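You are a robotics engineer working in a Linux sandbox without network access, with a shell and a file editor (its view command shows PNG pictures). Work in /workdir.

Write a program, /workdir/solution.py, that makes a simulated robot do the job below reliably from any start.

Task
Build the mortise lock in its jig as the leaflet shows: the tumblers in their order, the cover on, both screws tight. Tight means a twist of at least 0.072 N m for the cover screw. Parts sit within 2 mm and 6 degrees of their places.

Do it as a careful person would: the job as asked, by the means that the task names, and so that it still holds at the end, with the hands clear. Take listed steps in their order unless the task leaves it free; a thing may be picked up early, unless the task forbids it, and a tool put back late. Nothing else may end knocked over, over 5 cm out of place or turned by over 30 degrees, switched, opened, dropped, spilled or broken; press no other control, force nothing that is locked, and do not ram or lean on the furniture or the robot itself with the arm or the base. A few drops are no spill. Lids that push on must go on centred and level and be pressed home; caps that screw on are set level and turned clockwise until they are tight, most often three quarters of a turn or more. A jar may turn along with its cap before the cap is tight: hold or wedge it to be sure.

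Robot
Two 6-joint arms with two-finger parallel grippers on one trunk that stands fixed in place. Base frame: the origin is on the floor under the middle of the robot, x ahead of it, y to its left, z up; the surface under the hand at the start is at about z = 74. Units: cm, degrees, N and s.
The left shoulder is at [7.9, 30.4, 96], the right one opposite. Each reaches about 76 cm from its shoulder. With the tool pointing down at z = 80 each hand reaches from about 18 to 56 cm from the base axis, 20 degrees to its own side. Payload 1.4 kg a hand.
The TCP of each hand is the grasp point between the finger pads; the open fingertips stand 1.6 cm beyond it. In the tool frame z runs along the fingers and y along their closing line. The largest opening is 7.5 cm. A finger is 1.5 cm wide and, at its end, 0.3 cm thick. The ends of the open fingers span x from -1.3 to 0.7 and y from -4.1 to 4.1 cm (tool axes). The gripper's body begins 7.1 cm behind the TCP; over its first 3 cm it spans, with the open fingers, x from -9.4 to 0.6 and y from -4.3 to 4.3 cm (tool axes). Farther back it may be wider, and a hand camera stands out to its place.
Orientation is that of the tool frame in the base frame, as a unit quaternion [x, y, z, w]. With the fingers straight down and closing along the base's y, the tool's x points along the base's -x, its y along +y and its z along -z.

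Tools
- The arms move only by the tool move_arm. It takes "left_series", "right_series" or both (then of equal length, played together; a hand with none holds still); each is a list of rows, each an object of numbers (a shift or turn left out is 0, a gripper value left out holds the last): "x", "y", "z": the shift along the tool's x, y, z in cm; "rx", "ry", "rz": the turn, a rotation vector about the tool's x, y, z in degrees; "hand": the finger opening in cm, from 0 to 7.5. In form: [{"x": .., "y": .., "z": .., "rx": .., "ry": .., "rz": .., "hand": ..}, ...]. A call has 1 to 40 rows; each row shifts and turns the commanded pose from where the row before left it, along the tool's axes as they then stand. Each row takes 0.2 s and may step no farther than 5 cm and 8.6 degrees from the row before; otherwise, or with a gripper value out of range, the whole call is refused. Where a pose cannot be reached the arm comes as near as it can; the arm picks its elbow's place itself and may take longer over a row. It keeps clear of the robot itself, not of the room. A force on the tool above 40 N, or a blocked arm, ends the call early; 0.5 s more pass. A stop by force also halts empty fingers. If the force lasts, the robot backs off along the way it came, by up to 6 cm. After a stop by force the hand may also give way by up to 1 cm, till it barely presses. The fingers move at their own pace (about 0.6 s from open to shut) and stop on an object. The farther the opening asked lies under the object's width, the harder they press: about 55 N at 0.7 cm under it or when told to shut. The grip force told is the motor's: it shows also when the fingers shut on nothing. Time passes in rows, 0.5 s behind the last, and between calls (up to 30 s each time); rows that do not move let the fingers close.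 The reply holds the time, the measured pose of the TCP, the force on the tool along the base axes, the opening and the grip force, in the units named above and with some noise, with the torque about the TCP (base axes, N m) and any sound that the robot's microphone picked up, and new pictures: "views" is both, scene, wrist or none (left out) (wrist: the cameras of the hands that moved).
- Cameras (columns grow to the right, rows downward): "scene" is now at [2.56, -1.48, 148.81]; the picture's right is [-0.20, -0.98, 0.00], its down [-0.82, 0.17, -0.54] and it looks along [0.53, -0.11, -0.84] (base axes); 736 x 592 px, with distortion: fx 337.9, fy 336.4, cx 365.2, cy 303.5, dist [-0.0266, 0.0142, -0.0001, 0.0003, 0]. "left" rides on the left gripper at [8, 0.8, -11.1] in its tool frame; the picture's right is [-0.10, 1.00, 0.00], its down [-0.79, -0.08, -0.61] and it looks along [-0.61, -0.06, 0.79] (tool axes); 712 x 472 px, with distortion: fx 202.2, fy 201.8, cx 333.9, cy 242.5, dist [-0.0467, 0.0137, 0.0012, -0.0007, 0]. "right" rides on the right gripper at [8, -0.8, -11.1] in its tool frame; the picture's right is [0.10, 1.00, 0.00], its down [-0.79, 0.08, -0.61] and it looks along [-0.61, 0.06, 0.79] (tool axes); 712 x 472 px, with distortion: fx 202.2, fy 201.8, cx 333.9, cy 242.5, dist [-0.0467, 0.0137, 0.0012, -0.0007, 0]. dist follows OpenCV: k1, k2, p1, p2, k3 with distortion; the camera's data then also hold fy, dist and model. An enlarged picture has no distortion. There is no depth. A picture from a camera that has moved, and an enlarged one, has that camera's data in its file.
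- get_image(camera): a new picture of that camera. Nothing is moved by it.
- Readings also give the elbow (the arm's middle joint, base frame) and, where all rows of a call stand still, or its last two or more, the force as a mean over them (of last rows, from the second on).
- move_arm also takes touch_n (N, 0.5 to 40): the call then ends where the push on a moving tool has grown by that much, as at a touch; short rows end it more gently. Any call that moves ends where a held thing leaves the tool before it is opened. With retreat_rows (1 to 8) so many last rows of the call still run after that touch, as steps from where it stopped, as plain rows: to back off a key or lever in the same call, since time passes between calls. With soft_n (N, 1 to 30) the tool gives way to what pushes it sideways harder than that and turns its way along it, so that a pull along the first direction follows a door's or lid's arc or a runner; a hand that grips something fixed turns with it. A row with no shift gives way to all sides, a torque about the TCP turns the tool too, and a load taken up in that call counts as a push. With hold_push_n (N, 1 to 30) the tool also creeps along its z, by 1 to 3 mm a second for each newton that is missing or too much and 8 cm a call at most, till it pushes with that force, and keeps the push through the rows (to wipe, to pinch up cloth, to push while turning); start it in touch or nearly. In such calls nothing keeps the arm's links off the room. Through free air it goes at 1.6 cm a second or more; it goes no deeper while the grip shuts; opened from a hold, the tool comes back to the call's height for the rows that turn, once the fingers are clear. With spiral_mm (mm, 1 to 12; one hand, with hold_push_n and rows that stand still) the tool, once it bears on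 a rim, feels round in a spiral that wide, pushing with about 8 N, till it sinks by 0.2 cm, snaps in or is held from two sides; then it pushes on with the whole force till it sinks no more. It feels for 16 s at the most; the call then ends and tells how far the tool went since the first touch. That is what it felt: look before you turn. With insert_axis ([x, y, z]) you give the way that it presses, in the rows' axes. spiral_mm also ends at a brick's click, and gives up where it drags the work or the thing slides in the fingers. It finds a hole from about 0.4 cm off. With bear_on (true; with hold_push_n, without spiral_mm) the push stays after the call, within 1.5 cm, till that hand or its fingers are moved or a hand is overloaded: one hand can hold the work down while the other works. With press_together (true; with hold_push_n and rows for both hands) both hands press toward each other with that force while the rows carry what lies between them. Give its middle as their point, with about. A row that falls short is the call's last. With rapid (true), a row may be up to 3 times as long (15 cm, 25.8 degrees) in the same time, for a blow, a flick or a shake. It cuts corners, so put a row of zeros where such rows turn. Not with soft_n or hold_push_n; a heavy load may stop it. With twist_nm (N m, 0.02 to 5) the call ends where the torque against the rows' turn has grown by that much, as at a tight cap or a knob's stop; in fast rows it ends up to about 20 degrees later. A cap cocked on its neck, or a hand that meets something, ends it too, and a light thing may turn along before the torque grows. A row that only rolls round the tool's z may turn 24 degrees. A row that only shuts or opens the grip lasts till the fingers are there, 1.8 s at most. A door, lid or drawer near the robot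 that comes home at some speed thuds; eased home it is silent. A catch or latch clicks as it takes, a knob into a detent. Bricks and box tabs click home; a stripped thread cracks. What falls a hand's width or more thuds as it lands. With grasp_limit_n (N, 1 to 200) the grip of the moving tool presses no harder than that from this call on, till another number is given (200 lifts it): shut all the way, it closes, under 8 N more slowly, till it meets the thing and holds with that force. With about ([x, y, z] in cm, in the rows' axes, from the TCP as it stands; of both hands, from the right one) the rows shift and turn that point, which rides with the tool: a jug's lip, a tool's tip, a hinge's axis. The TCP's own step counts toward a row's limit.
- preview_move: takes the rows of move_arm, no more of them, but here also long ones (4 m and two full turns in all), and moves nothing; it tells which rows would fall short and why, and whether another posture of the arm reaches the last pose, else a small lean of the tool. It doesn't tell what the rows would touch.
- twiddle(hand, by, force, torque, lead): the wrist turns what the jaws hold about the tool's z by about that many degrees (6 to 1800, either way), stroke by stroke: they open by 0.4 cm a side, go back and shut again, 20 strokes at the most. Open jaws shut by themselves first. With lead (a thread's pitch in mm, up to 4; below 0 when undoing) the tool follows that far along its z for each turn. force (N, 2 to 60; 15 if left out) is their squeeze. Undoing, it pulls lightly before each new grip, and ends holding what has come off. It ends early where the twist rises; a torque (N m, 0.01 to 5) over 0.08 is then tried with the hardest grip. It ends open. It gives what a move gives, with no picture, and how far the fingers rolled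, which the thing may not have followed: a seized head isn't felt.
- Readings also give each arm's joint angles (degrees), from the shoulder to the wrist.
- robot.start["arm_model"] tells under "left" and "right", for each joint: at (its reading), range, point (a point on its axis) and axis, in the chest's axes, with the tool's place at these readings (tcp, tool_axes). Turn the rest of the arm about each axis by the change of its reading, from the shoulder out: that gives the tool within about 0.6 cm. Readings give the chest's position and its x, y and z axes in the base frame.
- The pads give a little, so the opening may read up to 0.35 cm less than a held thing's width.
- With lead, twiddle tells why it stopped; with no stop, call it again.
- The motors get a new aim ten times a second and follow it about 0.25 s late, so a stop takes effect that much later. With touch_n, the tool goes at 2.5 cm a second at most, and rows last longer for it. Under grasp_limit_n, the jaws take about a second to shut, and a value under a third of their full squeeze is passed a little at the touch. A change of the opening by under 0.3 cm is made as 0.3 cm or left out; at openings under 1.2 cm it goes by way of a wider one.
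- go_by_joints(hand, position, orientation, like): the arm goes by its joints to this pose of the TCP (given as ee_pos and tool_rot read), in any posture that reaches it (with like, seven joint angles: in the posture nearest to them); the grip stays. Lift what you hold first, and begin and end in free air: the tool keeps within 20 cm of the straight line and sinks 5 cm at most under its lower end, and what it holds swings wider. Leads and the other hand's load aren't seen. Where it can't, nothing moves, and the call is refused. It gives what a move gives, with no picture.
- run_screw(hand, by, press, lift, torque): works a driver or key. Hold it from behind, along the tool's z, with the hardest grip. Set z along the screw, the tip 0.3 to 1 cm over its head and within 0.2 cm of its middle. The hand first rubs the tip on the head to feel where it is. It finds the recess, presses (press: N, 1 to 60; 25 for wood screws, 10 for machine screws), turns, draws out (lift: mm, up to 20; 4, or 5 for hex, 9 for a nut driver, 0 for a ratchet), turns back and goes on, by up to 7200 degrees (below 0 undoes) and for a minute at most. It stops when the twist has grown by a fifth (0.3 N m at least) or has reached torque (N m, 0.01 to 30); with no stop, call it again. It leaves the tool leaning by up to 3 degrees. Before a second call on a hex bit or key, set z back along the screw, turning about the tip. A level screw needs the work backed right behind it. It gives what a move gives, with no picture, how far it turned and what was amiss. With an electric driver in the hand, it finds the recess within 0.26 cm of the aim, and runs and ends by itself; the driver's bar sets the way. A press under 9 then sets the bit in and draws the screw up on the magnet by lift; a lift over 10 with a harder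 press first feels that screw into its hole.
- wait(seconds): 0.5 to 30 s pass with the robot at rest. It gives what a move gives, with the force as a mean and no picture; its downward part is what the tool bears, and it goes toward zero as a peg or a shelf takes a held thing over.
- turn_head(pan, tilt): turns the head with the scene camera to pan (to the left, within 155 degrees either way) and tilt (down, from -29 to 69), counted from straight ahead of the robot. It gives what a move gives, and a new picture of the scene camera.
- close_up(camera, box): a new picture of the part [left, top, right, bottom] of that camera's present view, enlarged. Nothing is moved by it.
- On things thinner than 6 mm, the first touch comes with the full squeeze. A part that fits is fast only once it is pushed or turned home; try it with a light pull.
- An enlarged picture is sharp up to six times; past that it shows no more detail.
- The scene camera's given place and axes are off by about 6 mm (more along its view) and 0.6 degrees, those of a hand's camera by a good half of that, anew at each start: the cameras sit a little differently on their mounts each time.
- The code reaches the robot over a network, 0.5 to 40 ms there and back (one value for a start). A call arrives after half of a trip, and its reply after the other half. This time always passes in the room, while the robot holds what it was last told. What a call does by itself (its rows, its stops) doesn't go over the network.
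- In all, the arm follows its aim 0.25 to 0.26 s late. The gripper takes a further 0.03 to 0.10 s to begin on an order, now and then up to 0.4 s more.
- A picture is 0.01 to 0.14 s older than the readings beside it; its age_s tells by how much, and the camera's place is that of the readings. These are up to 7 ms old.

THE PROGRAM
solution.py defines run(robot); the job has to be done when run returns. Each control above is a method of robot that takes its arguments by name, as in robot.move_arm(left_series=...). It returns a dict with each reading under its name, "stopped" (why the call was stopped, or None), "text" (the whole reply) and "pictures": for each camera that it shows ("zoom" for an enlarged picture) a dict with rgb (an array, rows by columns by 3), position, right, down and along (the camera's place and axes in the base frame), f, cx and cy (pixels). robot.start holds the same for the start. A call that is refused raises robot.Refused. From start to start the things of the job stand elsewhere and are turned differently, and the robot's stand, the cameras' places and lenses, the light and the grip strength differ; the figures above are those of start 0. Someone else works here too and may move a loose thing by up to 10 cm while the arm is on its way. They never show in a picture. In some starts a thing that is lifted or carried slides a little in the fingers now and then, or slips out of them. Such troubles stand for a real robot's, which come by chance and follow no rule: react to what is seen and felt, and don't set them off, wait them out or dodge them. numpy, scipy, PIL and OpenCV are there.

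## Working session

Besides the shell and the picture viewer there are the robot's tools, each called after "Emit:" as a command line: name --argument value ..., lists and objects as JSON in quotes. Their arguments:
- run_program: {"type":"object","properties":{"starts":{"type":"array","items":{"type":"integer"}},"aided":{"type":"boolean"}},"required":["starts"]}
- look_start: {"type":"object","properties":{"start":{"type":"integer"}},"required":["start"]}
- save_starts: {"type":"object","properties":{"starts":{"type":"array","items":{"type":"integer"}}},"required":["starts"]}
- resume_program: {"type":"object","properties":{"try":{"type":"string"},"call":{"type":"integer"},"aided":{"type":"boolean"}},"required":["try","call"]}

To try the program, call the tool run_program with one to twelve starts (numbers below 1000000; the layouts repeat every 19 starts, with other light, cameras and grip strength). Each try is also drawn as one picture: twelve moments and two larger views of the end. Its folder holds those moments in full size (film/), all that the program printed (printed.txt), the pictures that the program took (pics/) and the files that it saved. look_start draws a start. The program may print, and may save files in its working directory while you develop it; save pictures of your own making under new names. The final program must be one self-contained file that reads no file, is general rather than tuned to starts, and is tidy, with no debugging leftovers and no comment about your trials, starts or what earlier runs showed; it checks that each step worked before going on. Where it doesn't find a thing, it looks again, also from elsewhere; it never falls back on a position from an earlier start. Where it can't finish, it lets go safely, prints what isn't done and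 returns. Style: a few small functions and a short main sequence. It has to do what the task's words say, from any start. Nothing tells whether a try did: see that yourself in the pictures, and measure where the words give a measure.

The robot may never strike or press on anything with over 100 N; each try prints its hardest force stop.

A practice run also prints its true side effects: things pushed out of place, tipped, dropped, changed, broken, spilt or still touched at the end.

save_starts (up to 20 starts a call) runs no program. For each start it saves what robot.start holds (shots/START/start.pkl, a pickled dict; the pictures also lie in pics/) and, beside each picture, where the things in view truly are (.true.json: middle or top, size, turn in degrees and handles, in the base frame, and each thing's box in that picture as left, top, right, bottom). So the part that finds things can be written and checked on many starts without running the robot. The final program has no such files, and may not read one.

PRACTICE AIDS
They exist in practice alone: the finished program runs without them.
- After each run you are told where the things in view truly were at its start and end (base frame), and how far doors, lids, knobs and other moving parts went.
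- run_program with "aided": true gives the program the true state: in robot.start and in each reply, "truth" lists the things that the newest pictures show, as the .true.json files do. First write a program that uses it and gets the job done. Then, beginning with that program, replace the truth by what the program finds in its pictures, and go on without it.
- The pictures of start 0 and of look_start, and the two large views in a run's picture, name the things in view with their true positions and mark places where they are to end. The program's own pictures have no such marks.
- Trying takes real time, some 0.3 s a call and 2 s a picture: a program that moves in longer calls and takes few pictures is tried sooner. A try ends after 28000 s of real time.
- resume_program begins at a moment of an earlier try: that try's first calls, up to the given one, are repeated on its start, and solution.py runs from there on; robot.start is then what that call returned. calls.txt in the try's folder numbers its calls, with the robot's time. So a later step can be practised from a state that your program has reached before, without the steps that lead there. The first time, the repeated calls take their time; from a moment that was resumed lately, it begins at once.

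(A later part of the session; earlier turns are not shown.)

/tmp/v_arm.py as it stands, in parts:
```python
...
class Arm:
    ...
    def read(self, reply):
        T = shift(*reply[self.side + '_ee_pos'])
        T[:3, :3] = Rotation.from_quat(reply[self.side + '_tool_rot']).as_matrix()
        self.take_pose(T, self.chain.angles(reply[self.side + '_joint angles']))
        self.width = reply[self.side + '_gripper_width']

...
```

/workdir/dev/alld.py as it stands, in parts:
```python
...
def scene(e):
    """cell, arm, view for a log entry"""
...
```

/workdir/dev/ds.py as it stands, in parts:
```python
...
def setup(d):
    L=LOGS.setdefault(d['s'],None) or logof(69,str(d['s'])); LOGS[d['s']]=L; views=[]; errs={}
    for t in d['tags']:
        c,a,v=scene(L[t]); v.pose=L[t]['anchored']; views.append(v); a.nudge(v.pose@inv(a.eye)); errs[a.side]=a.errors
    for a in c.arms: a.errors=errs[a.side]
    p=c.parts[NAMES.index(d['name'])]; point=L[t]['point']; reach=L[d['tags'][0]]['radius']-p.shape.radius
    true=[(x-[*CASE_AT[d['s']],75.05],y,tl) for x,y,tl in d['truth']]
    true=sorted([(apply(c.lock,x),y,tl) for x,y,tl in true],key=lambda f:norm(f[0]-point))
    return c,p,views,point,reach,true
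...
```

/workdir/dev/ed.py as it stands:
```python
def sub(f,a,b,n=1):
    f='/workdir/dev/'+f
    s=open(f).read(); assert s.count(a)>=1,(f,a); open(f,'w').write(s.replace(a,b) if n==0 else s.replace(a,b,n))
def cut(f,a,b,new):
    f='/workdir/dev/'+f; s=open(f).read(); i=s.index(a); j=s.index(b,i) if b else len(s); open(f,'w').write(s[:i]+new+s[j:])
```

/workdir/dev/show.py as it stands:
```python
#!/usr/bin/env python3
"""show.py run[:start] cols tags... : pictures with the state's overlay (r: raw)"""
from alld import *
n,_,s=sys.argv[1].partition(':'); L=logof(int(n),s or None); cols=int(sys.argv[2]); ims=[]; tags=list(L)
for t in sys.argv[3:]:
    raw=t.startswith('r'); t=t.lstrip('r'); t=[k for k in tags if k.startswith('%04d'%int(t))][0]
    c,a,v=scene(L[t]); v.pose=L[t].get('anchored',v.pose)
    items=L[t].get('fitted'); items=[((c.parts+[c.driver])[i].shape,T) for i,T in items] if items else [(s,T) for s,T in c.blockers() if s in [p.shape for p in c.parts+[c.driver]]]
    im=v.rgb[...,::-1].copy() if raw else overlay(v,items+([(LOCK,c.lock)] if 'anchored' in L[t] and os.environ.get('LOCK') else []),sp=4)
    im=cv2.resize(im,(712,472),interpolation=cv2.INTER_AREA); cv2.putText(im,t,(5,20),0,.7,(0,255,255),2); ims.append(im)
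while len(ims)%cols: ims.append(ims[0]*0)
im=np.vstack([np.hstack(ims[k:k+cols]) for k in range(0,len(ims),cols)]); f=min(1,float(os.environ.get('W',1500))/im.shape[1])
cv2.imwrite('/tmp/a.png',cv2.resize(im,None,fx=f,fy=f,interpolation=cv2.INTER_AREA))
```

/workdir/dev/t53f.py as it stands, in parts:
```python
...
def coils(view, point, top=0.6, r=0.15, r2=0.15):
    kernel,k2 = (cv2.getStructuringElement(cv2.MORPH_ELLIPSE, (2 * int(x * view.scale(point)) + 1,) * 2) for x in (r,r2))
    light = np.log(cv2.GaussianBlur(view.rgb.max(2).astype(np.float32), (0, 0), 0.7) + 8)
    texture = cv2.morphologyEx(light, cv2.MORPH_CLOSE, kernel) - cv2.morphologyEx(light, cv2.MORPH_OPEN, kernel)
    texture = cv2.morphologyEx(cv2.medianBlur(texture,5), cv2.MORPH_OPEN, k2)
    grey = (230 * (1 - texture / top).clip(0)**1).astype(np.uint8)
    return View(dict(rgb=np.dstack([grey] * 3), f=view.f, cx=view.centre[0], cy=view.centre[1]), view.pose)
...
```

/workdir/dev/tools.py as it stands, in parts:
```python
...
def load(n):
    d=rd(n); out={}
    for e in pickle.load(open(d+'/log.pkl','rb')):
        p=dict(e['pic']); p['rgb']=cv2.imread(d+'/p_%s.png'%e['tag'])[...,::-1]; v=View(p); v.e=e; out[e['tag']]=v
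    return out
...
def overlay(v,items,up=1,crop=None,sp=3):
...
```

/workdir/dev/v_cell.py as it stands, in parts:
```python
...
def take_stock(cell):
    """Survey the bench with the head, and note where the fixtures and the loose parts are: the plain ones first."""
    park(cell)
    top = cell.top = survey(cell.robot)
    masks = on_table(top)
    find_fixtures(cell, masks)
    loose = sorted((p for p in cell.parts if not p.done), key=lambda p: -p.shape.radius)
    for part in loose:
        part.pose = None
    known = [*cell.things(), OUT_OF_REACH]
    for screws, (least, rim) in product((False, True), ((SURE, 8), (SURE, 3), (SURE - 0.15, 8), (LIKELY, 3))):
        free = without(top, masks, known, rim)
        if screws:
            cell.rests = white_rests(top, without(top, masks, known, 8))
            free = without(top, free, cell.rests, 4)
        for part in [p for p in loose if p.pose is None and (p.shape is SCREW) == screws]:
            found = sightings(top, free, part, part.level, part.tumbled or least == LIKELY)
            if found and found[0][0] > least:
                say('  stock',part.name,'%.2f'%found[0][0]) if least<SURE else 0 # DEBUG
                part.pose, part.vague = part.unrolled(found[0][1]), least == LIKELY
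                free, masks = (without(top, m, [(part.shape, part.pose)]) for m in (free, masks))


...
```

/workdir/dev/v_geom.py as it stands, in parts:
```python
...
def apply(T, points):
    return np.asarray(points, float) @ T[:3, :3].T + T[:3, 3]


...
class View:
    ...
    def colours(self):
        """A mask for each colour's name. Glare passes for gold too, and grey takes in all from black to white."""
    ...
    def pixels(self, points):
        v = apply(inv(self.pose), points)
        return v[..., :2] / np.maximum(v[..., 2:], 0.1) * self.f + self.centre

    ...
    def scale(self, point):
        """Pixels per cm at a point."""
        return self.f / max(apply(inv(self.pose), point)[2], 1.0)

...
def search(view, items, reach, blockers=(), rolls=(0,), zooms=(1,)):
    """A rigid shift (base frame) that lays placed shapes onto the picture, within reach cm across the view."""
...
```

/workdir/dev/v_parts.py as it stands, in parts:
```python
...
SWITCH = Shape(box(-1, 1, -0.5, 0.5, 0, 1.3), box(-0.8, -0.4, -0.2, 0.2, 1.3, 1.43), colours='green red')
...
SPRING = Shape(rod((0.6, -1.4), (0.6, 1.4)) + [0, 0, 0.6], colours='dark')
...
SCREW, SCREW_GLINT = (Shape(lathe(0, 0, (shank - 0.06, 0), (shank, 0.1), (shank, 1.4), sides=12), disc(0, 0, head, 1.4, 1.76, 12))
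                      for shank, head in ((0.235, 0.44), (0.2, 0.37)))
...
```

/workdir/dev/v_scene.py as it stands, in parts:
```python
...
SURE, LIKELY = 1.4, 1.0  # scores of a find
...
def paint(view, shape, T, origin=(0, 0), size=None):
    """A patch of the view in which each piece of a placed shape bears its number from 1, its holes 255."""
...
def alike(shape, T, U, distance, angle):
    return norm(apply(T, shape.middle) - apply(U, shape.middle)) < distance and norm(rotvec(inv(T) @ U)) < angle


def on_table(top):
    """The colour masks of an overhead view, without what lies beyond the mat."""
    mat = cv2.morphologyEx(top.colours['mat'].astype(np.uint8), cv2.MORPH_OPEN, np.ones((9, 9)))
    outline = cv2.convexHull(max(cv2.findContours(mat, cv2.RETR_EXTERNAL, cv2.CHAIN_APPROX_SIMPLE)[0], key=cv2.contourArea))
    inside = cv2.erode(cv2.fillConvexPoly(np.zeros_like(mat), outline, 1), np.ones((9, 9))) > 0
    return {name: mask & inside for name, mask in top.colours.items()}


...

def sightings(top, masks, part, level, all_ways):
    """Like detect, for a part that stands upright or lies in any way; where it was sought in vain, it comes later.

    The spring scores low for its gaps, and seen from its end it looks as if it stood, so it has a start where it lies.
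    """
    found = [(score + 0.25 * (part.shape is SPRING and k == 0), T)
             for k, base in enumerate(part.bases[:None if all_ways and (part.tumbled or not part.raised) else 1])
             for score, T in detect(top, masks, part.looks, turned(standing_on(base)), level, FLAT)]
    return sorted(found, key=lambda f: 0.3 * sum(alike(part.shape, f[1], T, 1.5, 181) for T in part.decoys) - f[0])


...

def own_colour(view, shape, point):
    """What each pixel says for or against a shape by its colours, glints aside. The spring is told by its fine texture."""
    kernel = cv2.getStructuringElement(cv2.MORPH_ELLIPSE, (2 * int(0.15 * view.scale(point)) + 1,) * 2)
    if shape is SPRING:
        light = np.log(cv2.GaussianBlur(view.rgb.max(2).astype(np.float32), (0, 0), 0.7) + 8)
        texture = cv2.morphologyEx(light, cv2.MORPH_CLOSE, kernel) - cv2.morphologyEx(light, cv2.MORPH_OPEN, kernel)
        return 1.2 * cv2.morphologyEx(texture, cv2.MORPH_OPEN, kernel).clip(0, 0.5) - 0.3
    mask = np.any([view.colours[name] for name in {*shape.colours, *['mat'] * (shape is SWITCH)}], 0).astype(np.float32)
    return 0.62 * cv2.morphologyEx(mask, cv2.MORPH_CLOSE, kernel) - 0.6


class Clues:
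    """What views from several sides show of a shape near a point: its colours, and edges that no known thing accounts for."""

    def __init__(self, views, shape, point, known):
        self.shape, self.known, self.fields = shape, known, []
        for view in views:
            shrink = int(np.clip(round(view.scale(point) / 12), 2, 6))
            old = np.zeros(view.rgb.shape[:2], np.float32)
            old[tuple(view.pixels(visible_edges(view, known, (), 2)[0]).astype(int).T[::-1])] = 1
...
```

View /tmp/a.png

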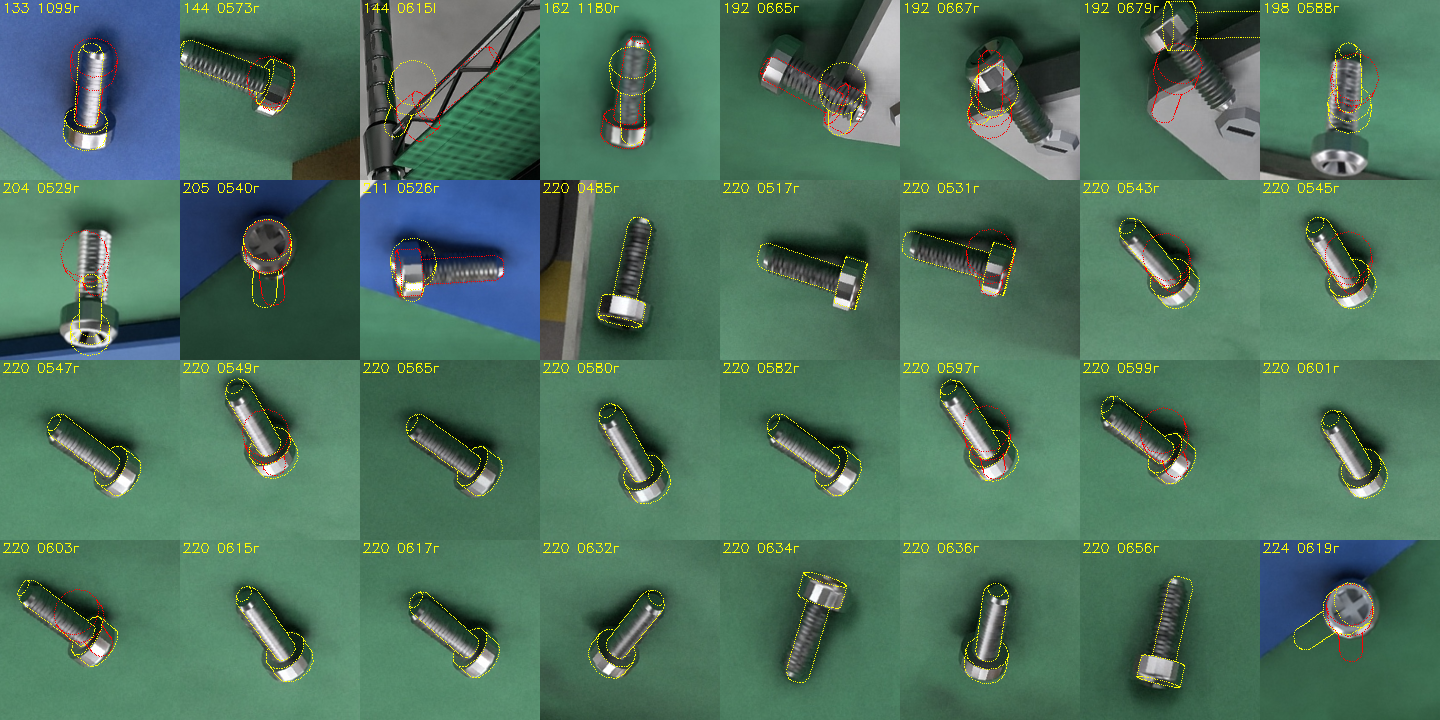

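```bash
cd /workdir/dev; F="^left_\|^right_\|^right j\|^chest\|^head\|BLOCKED\|settle\| lock [01]\|seated\|noted\|guesses\|post_obs\|grip [12]\|^ch$\|joints allow"; ./lg 071_start220 "$F" | sed -n '/===== right screw/,/===== driver/p' | cut -c1-130 | grep -v refine| head -90; for r in 070_start198:58 070_start204:5[23] 070_start205:5[345] 071_start224:6[12] 070_start192:6[678]; do echo "--- $r"; ./lg ${r%:*} "$F" | grep "^${r#*:}[0-9] " | cut -c1-130 | grep -v refine | head -24; done
```

```text
515 ===== right screw
515 choose_move right screw right w 1.8 pick h28 t42 place h-50 t42 e148
517 spot right screw True [64.13 -39.63 74.37] yaw 116 down [.98 -. -.17]
517 choose_move right screw right w 1.8 pick h26 t42 place h-50 t42 e148
519 ground 73.8224298049664 74.48444893246464
526 at grasp [.02 -.04 -.18]
527 grip 0 .0 40.1
529 grasp:1697 < shift_part:2112 < fit_part:2134 < persist:2157 Setback('the fingers did not close on the right screw')
529 choose_move right screw right w 1.8 pick h26 t48 place h-10 t48 e150
531 spot right screw True [63.83 -40.1 74.37] yaw 115 down [.98 . -.18]
531 choose_move right screw right w 1.8 pick h25 t42 place h-10 t42 e145
533 ground 73.52221331804864 74.49280031153465
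538 at grasp [.12 -.14 .02]
539 grip 0 .0 43.7
541 grasp:1697 < shift_part:2112 < fit_part:2134 < persist:2157 Setback('the fingers did not close on the right screw')
541 choose_move right screw right w 1.8 pick h25 t48 place h50 t48 e151
543 spot right screw True [68.22 -41.38 74.35] yaw -158 down [.99 . -.16]
543 choose_move right screw right w .92 pick h22 t43 place h-80 t42 e142
545 spot right screw True [67.99 -41.69 74.37] yaw 50 down [.98 -. -.18]
545 choose_move right screw right w 1.9 pick h-6 t42 place h-15 t42 e150
547 spot right screw True [68.51 -40.89 74.35] yaw -156 down [.99 . -.15]
547 choose_move right screw right w .92 pick h24 t43 place h-80 t42 e142
549 spot right screw True [68.1 -41.85 74.35] yaw 48 down [.99 . -.16]
549 choose_move right screw right w 1.6 pick h23 t47 place h15 t48 e142
551 ground 73.91881006930977 74.45396971191934
560 at grasp [-.09 -.1 -.2 ]
561 grip 0 .0 43.6
563 grasp:1697 < shift_part:2112 < fit_part:2134 < persist:2157 Setback('the fingers did not close on the right screw')
563 choose_move right screw right w 1.9 pick h-7 t41 place h25 t42 e140
565 spot right screw True [68.99 -40.69 74.36] yaw 180 down [.99 . -.17]
565 choose_move right screw right w .92 pick h-0 t42 place h40 t42 e125
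567 ground 75.0524666284653 74.47359551958411
575 at grasp [.08 .02 -.14]
576 grip 0 .0 43.1
578 grasp:1697 < shift_part:2112 < fit_part:2134 < persist:2157 Setback('the fingers did not close on the right screw')
578 choose_move right screw right w 1.6 pick h25 t42 place h-115 t42 e116
580 spot right screw True [68.14 -41.82 74.39] yaw 48 down [.98 -.01 -.2 ]
580 choose_move right screw right w 1.9 pick h-7 t43 place h25 t42 e140
582 spot right screw True [68.89 -40.71 74.35] yaw 178 down [.99 .01 -.16]
582 choose_move right screw right w .92 pick h-2 t43 place h40 t42 e129
584 ground 74.89860255198428 74.46139323851772
592 at grasp [.17 -.07 -.28]
593 grip 0 .0 43.9
595 grasp:1697 < shift_part:2112 < fit_part:2134 < persist:2157 Setback('the fingers did not close on the right screw')
595 choose_move right screw right w 1.6 pick h23 t43 place h-75 t42 e144
597 spot right screw True [68.27 -41.7 74.36] yaw 49 down [.99 . -.17]
597 choose_move right screw right w 1.9 pick h-6 t42 place h45 t42 e144
599 spot right screw True [68.81 -40.67 74.37] yaw -179 down [.98 -. -.18]
599 choose_move right screw right w 1.6 pick h26 t48 place h-95 t48 e124
601 spot right screw True [67.93 -41.97 74.38] yaw 46 down [.99 . -.1 ]
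601 choose_move right screw right w 1.9 pick h-9 t40 place h45 t42 e144
603 spot right screw True [68.88 -40.48 74.36] yaw -158 down [.99 -. -.17]
603 choose_move right screw right w 1.6 pick h-4 t42 place h35 t42 e139
605 ground 75.26222785708045 74.4735925759719
610 at grasp [-.08 -.07 -.41]
611 grip 0 .0 43.7
613 grasp:1697 < shift_part:2112 < fit_part:2134 < persist:2157 Setback('the fingers did not close on the right screw')
613 choose_move right screw right w .92 pick h21 t42 place h-80 t42 e142
615 spot right screw True [68.12 -41.68 74.37] yaw 52 down [.98 -.01 -.19]
615 choose_move right screw right w 1.9 pick h-4 t42 place h25 t42 e129
617 spot right screw True [68.12 -40.96 74.37] yaw 41 down [.99 . -.11]
617 choose_move right screw right w 1.6 pick h16 t45 place h35 t48 e134
619 ground 73.38361185416463 74.45050072338307
622 at grasp [-.08 .06 -.28]
623 grip 0 .23 57.1
630 choose_move right screw right w .92 pick h60 t42 place h40 t42 e118
632 spot right screw True [56.68 -39.39 74.38] yaw -126 down [.98 . -.19]
632 choose_move right screw right w .92 pick h-126 t-27 place h24 t52 e105
634 spot right screw True [56.77 -38.89 74.39] yaw 42 down [.98 . -.2 ]
634 choose_move right screw right w .92 pick h42 t38 place h-100 t36 e137
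636 spot right screw True [56.09 -39.17 74.36] yaw 39 down [.99 . -.16]
638 ground 73.40502457280009 74.47139967647188
645 at grasp [-.13 .02 -.2 ]
646 grip 0 .79 57.2
654 choose_move right screw right w .92 pick h-100 t-28 place h24 t52 e105
656 spot right screw True [29.57 -41.64 74.37] yaw -109 down [.98 . -.17]
656 choose_move right screw right w .92 pick h-109 t-28 place h24 t52 e105
658 ground 73.62724807746638 74.48349924919582
661 at grasp [-.25 .23 .05]
662 grip 0 .76 57.1
681 ===== driver
--- 070_start198:58
586 choose_move left screw right w .92 pick h-4 t46 place h-36 t46 e101
588 spot left screw True [55.21 2.78 74.36] yaw -1 down [.99 . -.14]
588 choose_move left screw left w .92 pick h-1 t40 place h-20 t42 e153
--- 070_start204:5[23]
520 lower_in:1813 < put_in:1850 < deliver:2076 < shift_part:2093 < fit_part:2114 < persist:2137 Setback('the left screw does not g
521 grip 0 .78 55.9
527 choose_move left screw right w .92 pick h60 t42 place h-24 t42 e88
529 spot left screw True [39.28 4.18 74.36] yaw -121 down [.99 .01 -.16]
529 choose_move left screw left w .92 pick h-120 t-27 place h-24 t54 e118
532 spot left screw False
533 spot left screw True [34.37 -.34 74.37] yaw -135 down [.98 . -.17]
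533 choose_move left screw left w .92 pick h-135 t12 place h-60 t12 e135
535 spot left screw True [32.81 -1.1 74.36] yaw -139 down [.99 -. -.17]
535 choose_move left screw left w .92 pick h-139 t-28 place h-24 t52 e116
537 spot left screw True [33.06 -.91 74.37] yaw -148 down [.99 . -.12]
539 ground 75.68241352124029 74.45285340088877
--- 070_start205:5[345]
538 ===== right screw
538 choose_move right screw right w .92 pick h-50 t24 place h80 t24 e156
540 spot right screw True [55.92 -36.11 74.38] yaw 136 down [.98 . -.19]
540 choose_move right screw right w .92 pick h-44 t29 place h80 t30 e155
542 ground 74.22336556992968 74.51513360313865
550 at grasp [-.01 . -.08]
551 grip 0 .78 51.7
559 choose_move right screw right w .92 pick h-100 t-28 place h96 t52 e85
--- 071_start224:6[12]
617 ===== right screw
617 choose_move right screw right w .92 pick h-53 t30 place h80 t30 e152
619 spot right screw True [55.18 -35.99 74.36] yaw 131 down [.99 . -.16]
619 choose_move right screw right w .92 pick h-48 t25 place h80 t24 e153
621 ground 74.26611174300554 74.4742893334081
626 at grasp [-.14 -.14 -.01]
627 grip 0 .81 51.6
--- 070_start192:6[678]
660 at grasp [-.05 -.05 -.06]
661 grip 0 .0 36.3
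663 grasp:1677 < shift_part:2092 < fit_part:2114 < persist:2137 Setback('the fingers did not close on the right screw')
663 choose_move right screw right w .92 pick h7 t37 place h40 t36 e89
665 spot right screw True [59.44 -18.81 74.36] yaw -131 down [.99 . -.14]
665 choose_move right screw right w .92 pick h49 t44 place h40 t42 e91
667 spot right screw True [58.85 -19.43 74.37] yaw -133 down [.98 -. -.18]
669 ground 74.2744945332767 74.48669640803074
674 at grasp [-.1 . -.32]
675 grip 0 .0 41.1
677 grasp:1677 < shift_part:2092 < fit_part:2114 < persist:2137 Setback('the fingers did not close on the right screw')
677 choose_move right screw right w .92 pick h47 t24 place h40 t24 e84
679 spot right screw True [59.01 -18.39 74.35] yaw -106 down [.99 . -.15]
679 choose_move right screw right w .92 pick h75 t37 place h40 t36 e89
683 rummaged [.83 .83 .83 .83]
683 spot right screw True [58.98 -18.44 74.86] yaw -86 down [.89 .03 .45]
683 choose_move right screw right w 1.6 pick h117 t4 place h105 t-30 e130
688 rummaged [.83 .82 .82 .82]
688 spot right screw True [58.96 -18.36 74.91] yaw -80 down [.89 -.05 .46]
```

```bash
cd /workdir/dev; ./show.py 70:198 1 588; cp /tmp/a.png /tmp/a1.png; ./show.py 70:204 2 529 537; cp /tmp/a.png /tmp/a2.png; ./show.py 70:192 2 665 667; cp /tmp/a.png /tmp/a3.png;  ./show.py 70:205 1 540; python3 -c "
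import cv2,numpy as np
r=lambda f:cv2.imread('/tmp/%s.png'%f)
im=np.vstack([np.hstack([r('a1'),r('a')]),r('a2'),r('a3')]); cv2.imwrite('/tmp/a.png',cv2.resize(im,None,fx=.8,fy=.8,interpolation=cv2.INTER_AREA))"; F="^left_\|^right_\|^right j\|^chest\|^head\|BLOCKED\|settle\| lock [01]\|seated\|noted\|guesses\|post_obs\|^ch$\|joints allow"; ./lg 070_start198 "$F" | grep "^5[789][0-9] " | cut -c1-130;  ./lg 070_start204 "$F" | grep "^5[2345][0-9] " | cut -c1-130
```

```text
570 refine 0570r q .76 [.24 -.12 .15 -.32 -1.82 3.99]
574 watch:1743 < sight_load:1755 < put_in:1849 < deliver:2076 < shift_part:2093 < fit_part:2114 < persist:2137 Setback('the right 
575 grip 0 .77 53.0
578 watch:1743 < sight_load:1755 < put_in:1849 < deliver:2076 < shift_part:2086 < fit_part:2114 < persist:2137 Setback('the right 
579 grip 0 .77 52.9
585 grip 1.77 1.77 .0
586 choose_move left screw right w .92 pick h-4 t46 place h-36 t46 e101
588 refine 0588r q .61 [.39 -.11 -. .02 .1 -1.46]
588 spot left screw True [55.21 2.78 74.36] yaw -1 down [.99 . -.14]
588 choose_move left screw left w .92 pick h-1 t40 place h-20 t42 e153
591 refine 0591l q .60 [.01 . -. -.01 -.07 .17]
591 spot left screw True [55.23 4.1 74.38] yaw -4 down [.98 -. -.19]
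591 choose_move left screw left w .92 pick h-5 t37 place h-20 t36 e149
593 ground 74.09660324622267 74.50273089599668
596 at grasp [-.16 .09 .04]
597 grip 0 .0 40.5
598 grip 1.92 1.9 .0
599 grasp:1677 < shift_part:2092 < fit_part:2114 < persist:2137 Setback('the fingers did not close on the left screw')
599 choose_move left screw left w 1.6 pick h-30 t37 place h-45 t36 e139
520 lower_in:1813 < put_in:1850 < deliver:2076 < shift_part:2093 < fit_part:2114 < persist:2137 Setback('the left screw does not g
521 grip 0 .78 55.9
526 grip 1.78 1.76 .0
527 choose_move left screw right w .92 pick h60 t42 place h-24 t42 e88
529 refine 0529r q .60 [-.02 . -. -.02 .01 -1.61]
529 spot left screw True [39.28 4.18 74.36] yaw -121 down [.99 .01 -.16]
529 choose_move left screw left w .92 pick h-120 t-27 place h-24 t54 e118
532 spot left screw False
533 refine 0533l q .85 [-. -.04 -. -. . 2.14]
533 spot left screw True [34.37 -.34 74.37] yaw -135 down [.98 . -.17]
533 choose_move left screw left w .92 pick h-135 t12 place h-60 t12 e135
535 refine 0535l q .56 [.01 .01 -. .06 -.06 6.12]
535 spot left screw True [32.81 -1.1 74.36] yaw -139 down [.99 -. -.17]
535 choose_move left screw left w .92 pick h-139 t-28 place h-24 t52 e116
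537 refine 0537l q .72 [.01 -. -. .08 -.12 -.72]
537 spot left screw True [33.06 -.91 74.37] yaw -148 down [.99 . -.12]
539 ground 75.68241352124029 74.45285340088877
545 at grasp [.03 -.04 -.22]
546 grip 0 .0 43.6
547 grip 1.92 1.91 .2
548 grasp:1677 < shift_part:2092 < fit_part:2114 < persist:2137 Setback('the fingers did not close on the left screw')
548 choose_move left screw left w .92 pick h-148 t-31 place h-24 t52 e116
550 refine 0550l q .75 [.01 -.01 . -. -. 1.27]
550 spot left screw True [33.03 -.94 74.37] yaw -146 down [.98 . -.17]
550 choose_move left screw left w .92 pick h-146 t-28 place h-24 t52 e116
552 ground 75.58278656169361 74.48632506643358
557 at grasp [.02 .05 -.34]
558 grip 0 .0 43.0
559 grip 1.92 1.91 .1
```

View /tmp/a.png

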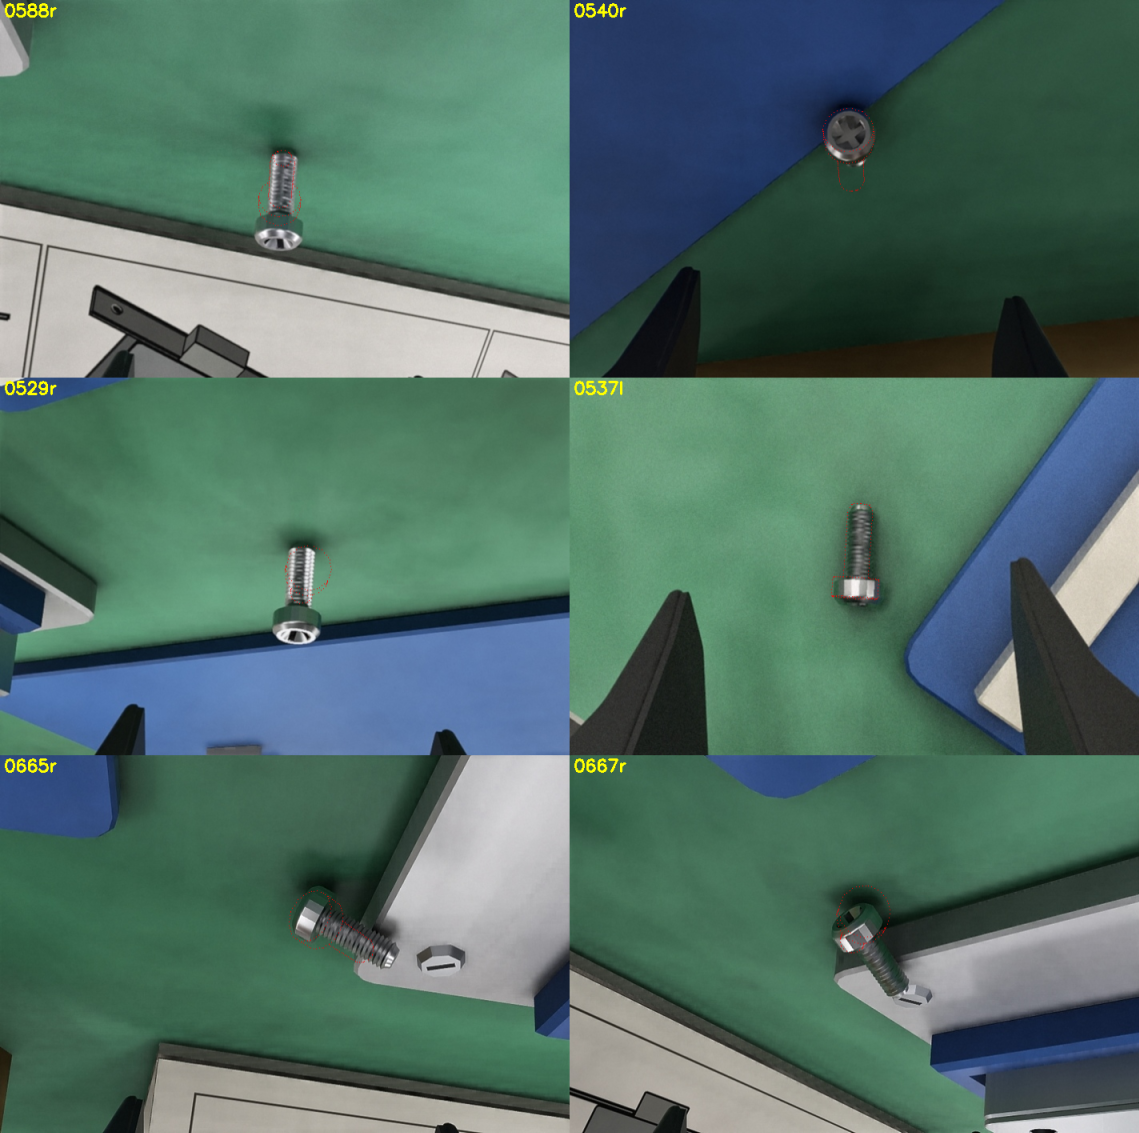

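```bash
cd /workdir/dev; cat > /tmp/c8.py <<'E'
import sys,glob,pickle; sys.path.insert(0,'/workdir/dev')
from alld import *
out=sum([pickle.load(open('/tmp/cand%d.pkl'%h,'rb')) for h in (0,1)],[]); ims=[]; Ls={}; R=[]
for d,tag,res in out:
    if not res: continue
    if d not in Ls: Ls={d:{e['tag']:dict(e,dir=d) for e in pickle.load(open(d+'/log.pkl','rb'))}}
    v=scene(Ls[d][tag])[2]; m=apply(res[0][3],SCREW.middle); s=v.scale(m)
    light = np.log(cv2.GaussianBlur(v.rgb.max(2).astype(np.float32), (0, 0), 0.7) + 8)
    kernel = cv2.getStructuringElement(cv2.MORPH_ELLIPSE, (2 * int(.2 * s) + 1,) * 2)
    t=(cv2.morphologyEx(light, cv2.MORPH_CLOSE, kernel) - cv2.morphologyEx(light, cv2.MORPH_OPEN, kernel)).clip(0,.5)
    r=[]
    for sc,q,n,U in res:
        k=paint(v,SCREW_GLINT,U)>0; r.append((sc,q,n*5/s,t[k].sum()/s**2,k.sum()/s**2,U))
    R.append((d,tag,r))
pickle.dump(R,open('/tmp/cand.pkl','wb'))
E
python3 /tmp/c8.py; cat > /tmp/c9.py <<'E'
import sys,glob,pickle; sys.path.insert(0,'/workdir/dev')
from alld import *
R=pickle.load(open('/tmp/cand.pkl','rb'))
lab={'133:1099r':1,'144:0573r':1,**{'220:0%dr'%k:1 for k in (531,543,545,549,597,599,603)}}; skip='144:0615l 192:0665r 192:0667r 192:0679r 198:0588r 204:0529r'.split()
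for name,f in dict(col=lambda s,q,n,t,a:s,edges=lambda s,q,n,t,a:(q-.45)*n,tex=lambda s,q,n,t,a:t-.25*a,tex3=lambda s,q,n,t,a:t-.3*a,tex2=lambda s,q,n,t,a:t-.2*a,
    mix=lambda s,q,n,t,a:t-.25*a+.3*q,mix2=lambda s,q,n,t,a:t-.25*a+.3*q+.2*s,mix3=lambda s,q,n,t,a:t-.25*a+.2*s,sumt=lambda s,q,n,t,a:t).items():
    bad=[]
    for d,tag,r in R:
        key=d[-3:]+':'+tag
        if key in skip: continue
        k=np.argmax([f(*x[:5]) if x[0]>r[0][0]-.25 else -9 for x in r[:4]])
        if not alike(SCREW,r[k][5],r[lab.get(key,0)][5],.25,12): bad.append(key)
    print(name,len(bad),len(R),bad)
E
python3 /tmp/c9.py
```

```text
col 9 194 ['133:1099r', '144:0573r', '220:0531r', '220:0543r', '220:0545r', '220:0549r', '220:0597r', '220:0599r', '220:0603r']
edges 4 194 ['162:1180r', '205:0540r', '211:0526r', '224:0619r']
tex 4 194 ['133:1119r', '140:0550r', '144:0610l', '192:0717r']
tex3 4 194 ['133:1119r', '140:0550r', '144:0610l', '192:0717r']
tex2 5 194 ['133:1119r', '140:0550r', '144:0610l', '192:0717r', '205:0540r']
mix 1 194 ['205:0540r']
mix2 0 194 []
mix3 0 194 []
sumt 10 194 ['133:1119r', '140:0550r', '144:0610l', '162:1341r', '162:1360r', '192:0717r', '205:0540r', '219:0752r', '220:0531r', '224:0619r']
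```

```bash
cd /workdir/dev; cat > /tmp/e1.py <<'E'
from ed import *
# --- scene
sub('v_scene.py','''    """The colour masks of an overhead view, without what lies beyond the mat."""''','''    """The colour masks of an overhead view, without what lies beyond the mat, and the long dark bar of the robot's stand."""''')
sub('v_scene.py','''    inside = cv2.erode(cv2.fillConvexPoly(np.zeros_like(mat), outline, 1), np.ones((9, 9))) > 0
''','''    stand = cv2.morphologyEx(top.colours['dark'].astype(np.uint8), cv2.MORPH_OPEN, np.ones((1, 701)))
    inside = cv2.erode(cv2.fillConvexPoly(np.zeros_like(mat), outline, 1) * (1 - stand), np.ones((9, 9))) > 0
''')
sub('v_scene.py','''def sightings(top, masks, part, level, all_ways):
    """Like detect, for a part that stands upright or lies in any way; where it was sought in vain, it comes later.
''','''def sightings(top, masks, part, level, all_ways, decoys=()):
    """Like detect, for a part that stands upright or lies in any way; finds at the poses of decoys come later.
''')
sub('v_scene.py','for T in part.decoys) - f[0])','for T in decoys) - f[0])')
cut('v_scene.py','def own_colour(','class Clues','''def brush(view, point, radius):
    """A round kernel of this radius in cm, for the surroundings of a point."""
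    return cv2.getStructuringElement(cv2.MORPH_ELLIPSE, (2 * int(radius * view.scale(point)) + 1,) * 2)


def ribbing(view, kernel):
    """How sharply light and dark take turns within a kernel at each pixel (0 to 0.5), as on coils and threads."""
    light = np.log(cv2.GaussianBlur(view.rgb.max(2).astype(np.float32), (0, 0), 0.7) + 8)
    return (cv2.morphologyEx(light, cv2.MORPH_CLOSE, kernel) - cv2.morphologyEx(light, cv2.MORPH_OPEN, kernel)).clip(0, 0.5)


def own_colour(view, shape, point):
    """What each pixel says for or against a shape by its colours, glints aside. The spring is told by its coils."""
    kernel = brush(view, point, 0.15)
    if shape is SPRING:
        return 1.2 * cv2.morphologyEx(ribbing(view, kernel), cv2.MORPH_OPEN, kernel) - 0.3
    mask = np.any([view.colours[name] for name in {*shape.colours, *['mat'] * (shape is SWITCH)}], 0).astype(np.float32)
    return 0.62 * cv2.morphologyEx(mask, cv2.MORPH_CLOSE, kernel) - 0.6


''')
sub('v_cell.py','part.tumbled or least == LIKELY)','part.tumbled or least == LIKELY, part.decoys)')
E
PYTHONPATH=$PYTHONPATH:. python3 /tmp/e1.py; cat > /tmp/c10.py <<'E'
import sys,glob,pickle; sys.path.insert(0,'/workdir/dev')
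from alld import *
import alld; alld.say=lambda *a:0
half=int(sys.argv[1]); out=[]
for d in sorted(glob.glob('/workdir/runs/06[7-9]_*')+glob.glob('/workdir/runs/07*_*'))[half::2]:
    if not os.path.exists(d+'/log.pkl'): continue
    E=[dict(e,dir=d) for e in pickle.load(open(d+'/log.pkl','rb'))]
    for e in E:
        if 'fitted' in e and e['fitted'][0][0]==3 and 'anchored' not in e and not any(a['load'] for a in e['state']['arms']) and e['radius']<5:
            c,a,v=scene(e); T=e['fitted'][0][1]; m=apply(T,SPRING.middle); k=paint(v,SPRING,T)>0
            x,y=v.pixels(apply(T,SPRING.inside)).astype(int).clip(0,v.size-1).T
            im=overlay(v,[(SPRING,T)],sp=4); p=v.pixels(m); s=v.scale(m)
            M=np.array([[28/s,0,60-p[0]*28/s],[0,28/s,60-p[1]*28/s]]); crop=cv2.warpAffine(cv2.GaussianBlur(im,(0,0),.7),M,(120,120))
            out.append((ribbing(v,brush(v,m,.2))[k].mean(),own_colour(v,SPRING,m)[y,x].mean(),d[-12:].replace('_start',':').strip('/'),e['tag'],crop))
pickle.dump(out,open('/tmp/sp%d.pkl'%half,'wb'))
E
./p2 /tmp/c10.py; python3 - <<'E'
import pickle,cv2,numpy as np
out=sorted(sum([pickle.load(open('/tmp/sp%d.pkl'%h,'rb')) for h in (0,1)],[]),key=lambda o:o[0]); print(np.round([o[0] for o in out],2)); ims=[]
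for o in out[:36]:
    im=o[4].copy(); cv2.putText(im,'%.2f %.2f'%o[:2],(2,11),0,.38,(0,255,255),1); cv2.putText(im,o[2][1:]+' '+o[3][1:],(2,117),0,.38,(0,255,255),1); ims.append(im)
cv2.imwrite('/tmp/a.png',np.vstack([np.hstack(ims[k:k+12]) for k in range(0,36,12)]))
E
```

```text
[0.11 0.11 0.14 0.15 0.19 0.22 0.39 0.4  0.41 0.42 0.43 0.43 0.43 0.44
 0.44 0.44 0.44 0.44 0.44 0.44 0.44 0.45 0.45 0.45 0.45 0.45 0.45 0.45
 0.45 0.46 0.46 0.46 0.46 0.46 0.46 0.46 0.46 0.46 0.46 0.46 0.46 0.46
 0.46 0.47 0.47 0.47 0.47 0.47 0.47 0.47 0.47 0.47 0.48 0.48 0.48 0.48
 0.48 0.48 0.48 0.48 0.49 0.49 0.49 0.49 0.49 0.49 0.49 0.49 0.5  0.5
 0.5  0.5 ]
```

View /tmp/a.png

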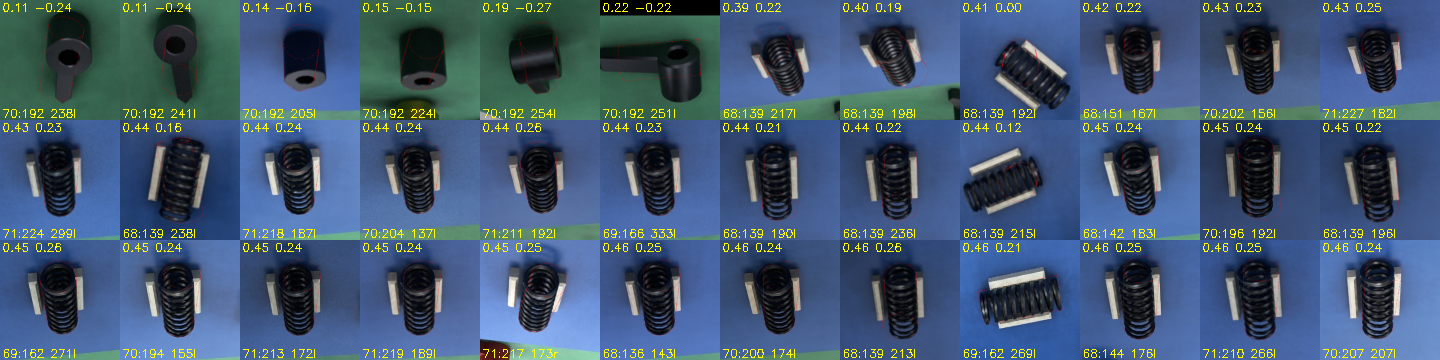

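```bash
cd /workdir/dev; cat > /tmp/c11.py <<'E'
import glob,re
from collections import defaultdict
S=defaultdict(list)
for d in sorted(glob.glob('/workdir/runs/06[7-9]_*')+glob.glob('/workdir/runs/07*_*')):
    try: lines=open(d+'/log.txt').read().split('\n')
    except: continue
    plan=None; felt=None
    for l in lines:
        m=re.search(r'choose_move (\w+ screw) (\w+) w (\S+) pick h(\S+) t(\S+)',l)
        if m: plan=(float(m[3]),float(m[5]))
        m=re.search(r'ground (\S+) (\S+)',l)
        if m: felt=float(m[1])-float(m[2])+.42
        m=re.search(r'\[(\d+) .*grip 0 (\S+)',l)
        if m and felt is not None and plan:
            w=float(m[2]); S[(plan[0],'neg' if plan[1]<-10 else 'mid' if plan[1]<25 else 'pos')].append(('ok' if w>plan[0]-.4 else 'askew' if w>.2 else 'miss',d[-3:],m[1],round(felt,2))); felt=None
for k,v in sorted(S.items()):
    print(k,{r:sum(x[0]==r for x in v) for r in ('ok','askew','miss')},[x[1:] for x in v if x[0]=='miss'])
print(sorted(x[3] for v in S.values() for x in v if x[0]=='ok'))
E
python3 /tmp/c11.py
```

```text
(0.92, 'mid') {'ok': 22, 'askew': 0, 'miss': 2} [('156', '2318', -0.6), ('196', '571', 0.59)]
(0.92, 'neg') {'ok': 86, 'askew': 0, 'miss': 5} [('204', '546', 1.65), ('204', '558', 1.52), ('206', '468', 0.37), ('212', '472', -0.04), ('212', '534', -0.43)]
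(0.92, 'pos') {'ok': 12, 'askew': 5, 'miss': 6} [('162', '1356', -0.39), ('192', '675', 0.21), ('196', '586', 0.54), ('198', '597', 0.01), ('220', '576', 1.0), ('220', '593', 0.86)]
(1.6, 'mid') {'ok': 0, 'askew': 1, 'miss': 0} []
(1.6, 'pos') {'ok': 0, 'askew': 1, 'miss': 2} [('220', '561', -0.12), ('220', '611', 1.21)]
(1.8, 'mid') {'ok': 4, 'askew': 2, 'miss': 0} []
(1.8, 'pos') {'ok': 2, 'askew': 0, 'miss': 4} [('144', '600', -0.34), ('164', '1910', 0.2), ('220', '527', -0.24), ('220', '539', -0.55)]
(1.9, 'pos') {'ok': 0, 'askew': 1, 'miss': 2} [('192', '661', -0.39), ('212', '604', -0.34)]
[-0.65, -0.57, -0.55, -0.53, -0.49, -0.48, -0.47, -0.47, -0.46, -0.45, -0.44, -0.44, -0.44, -0.43, -0.42, -0.41, -0.41, -0.4, -0.39, -0.38, -0.36, -0.34, -0.33, -0.28, -0.26, -0.25, -0.24, -0.23, -0.22, -0.21, -0.21, -0.21, -0.21, -0.19, -0.18, -0.17, -0.17, -0.17, -0.16, -0.15, -0.15, -0.15, -0.13, -0.13, -0.13, -0.1, -0.1, -0.09, -0.09, -0.08, -0.07, -0.07, -0.07, -0.07, -0.07, -0.06, -0.05, -0.03, -0.03, -0.03, -0.02, -0.02, -0.01, -0.01, -0.01, -0.0, -0.0, 0.0, 0.01, 0.01, 0.01, 0.01, 0.02, 0.03, 0.05, 0.05, 0.06, 0.06, 0.07, 0.08, 0.08, 0.09, 0.1, 0.1, 0.1, 0.1, 0.11, 0.13, 0.13, 0.13, 0.14, 0.15, 0.16, 0.16, 0.16, 0.18, 0.19, 0.2, 0.21, 0.22, 0.24, 0.24, 0.25, 0.26, 0.28, 0.29, 0.33, 0.33, 0.33, 0.35, 0.35, 0.36, 0.38, 0.39, 0.4, 0.4, 0.41, 0.43, 0.45, 0.51, 0.56, 0.6, 0.63, 0.75, 0.8, 0.84]
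```

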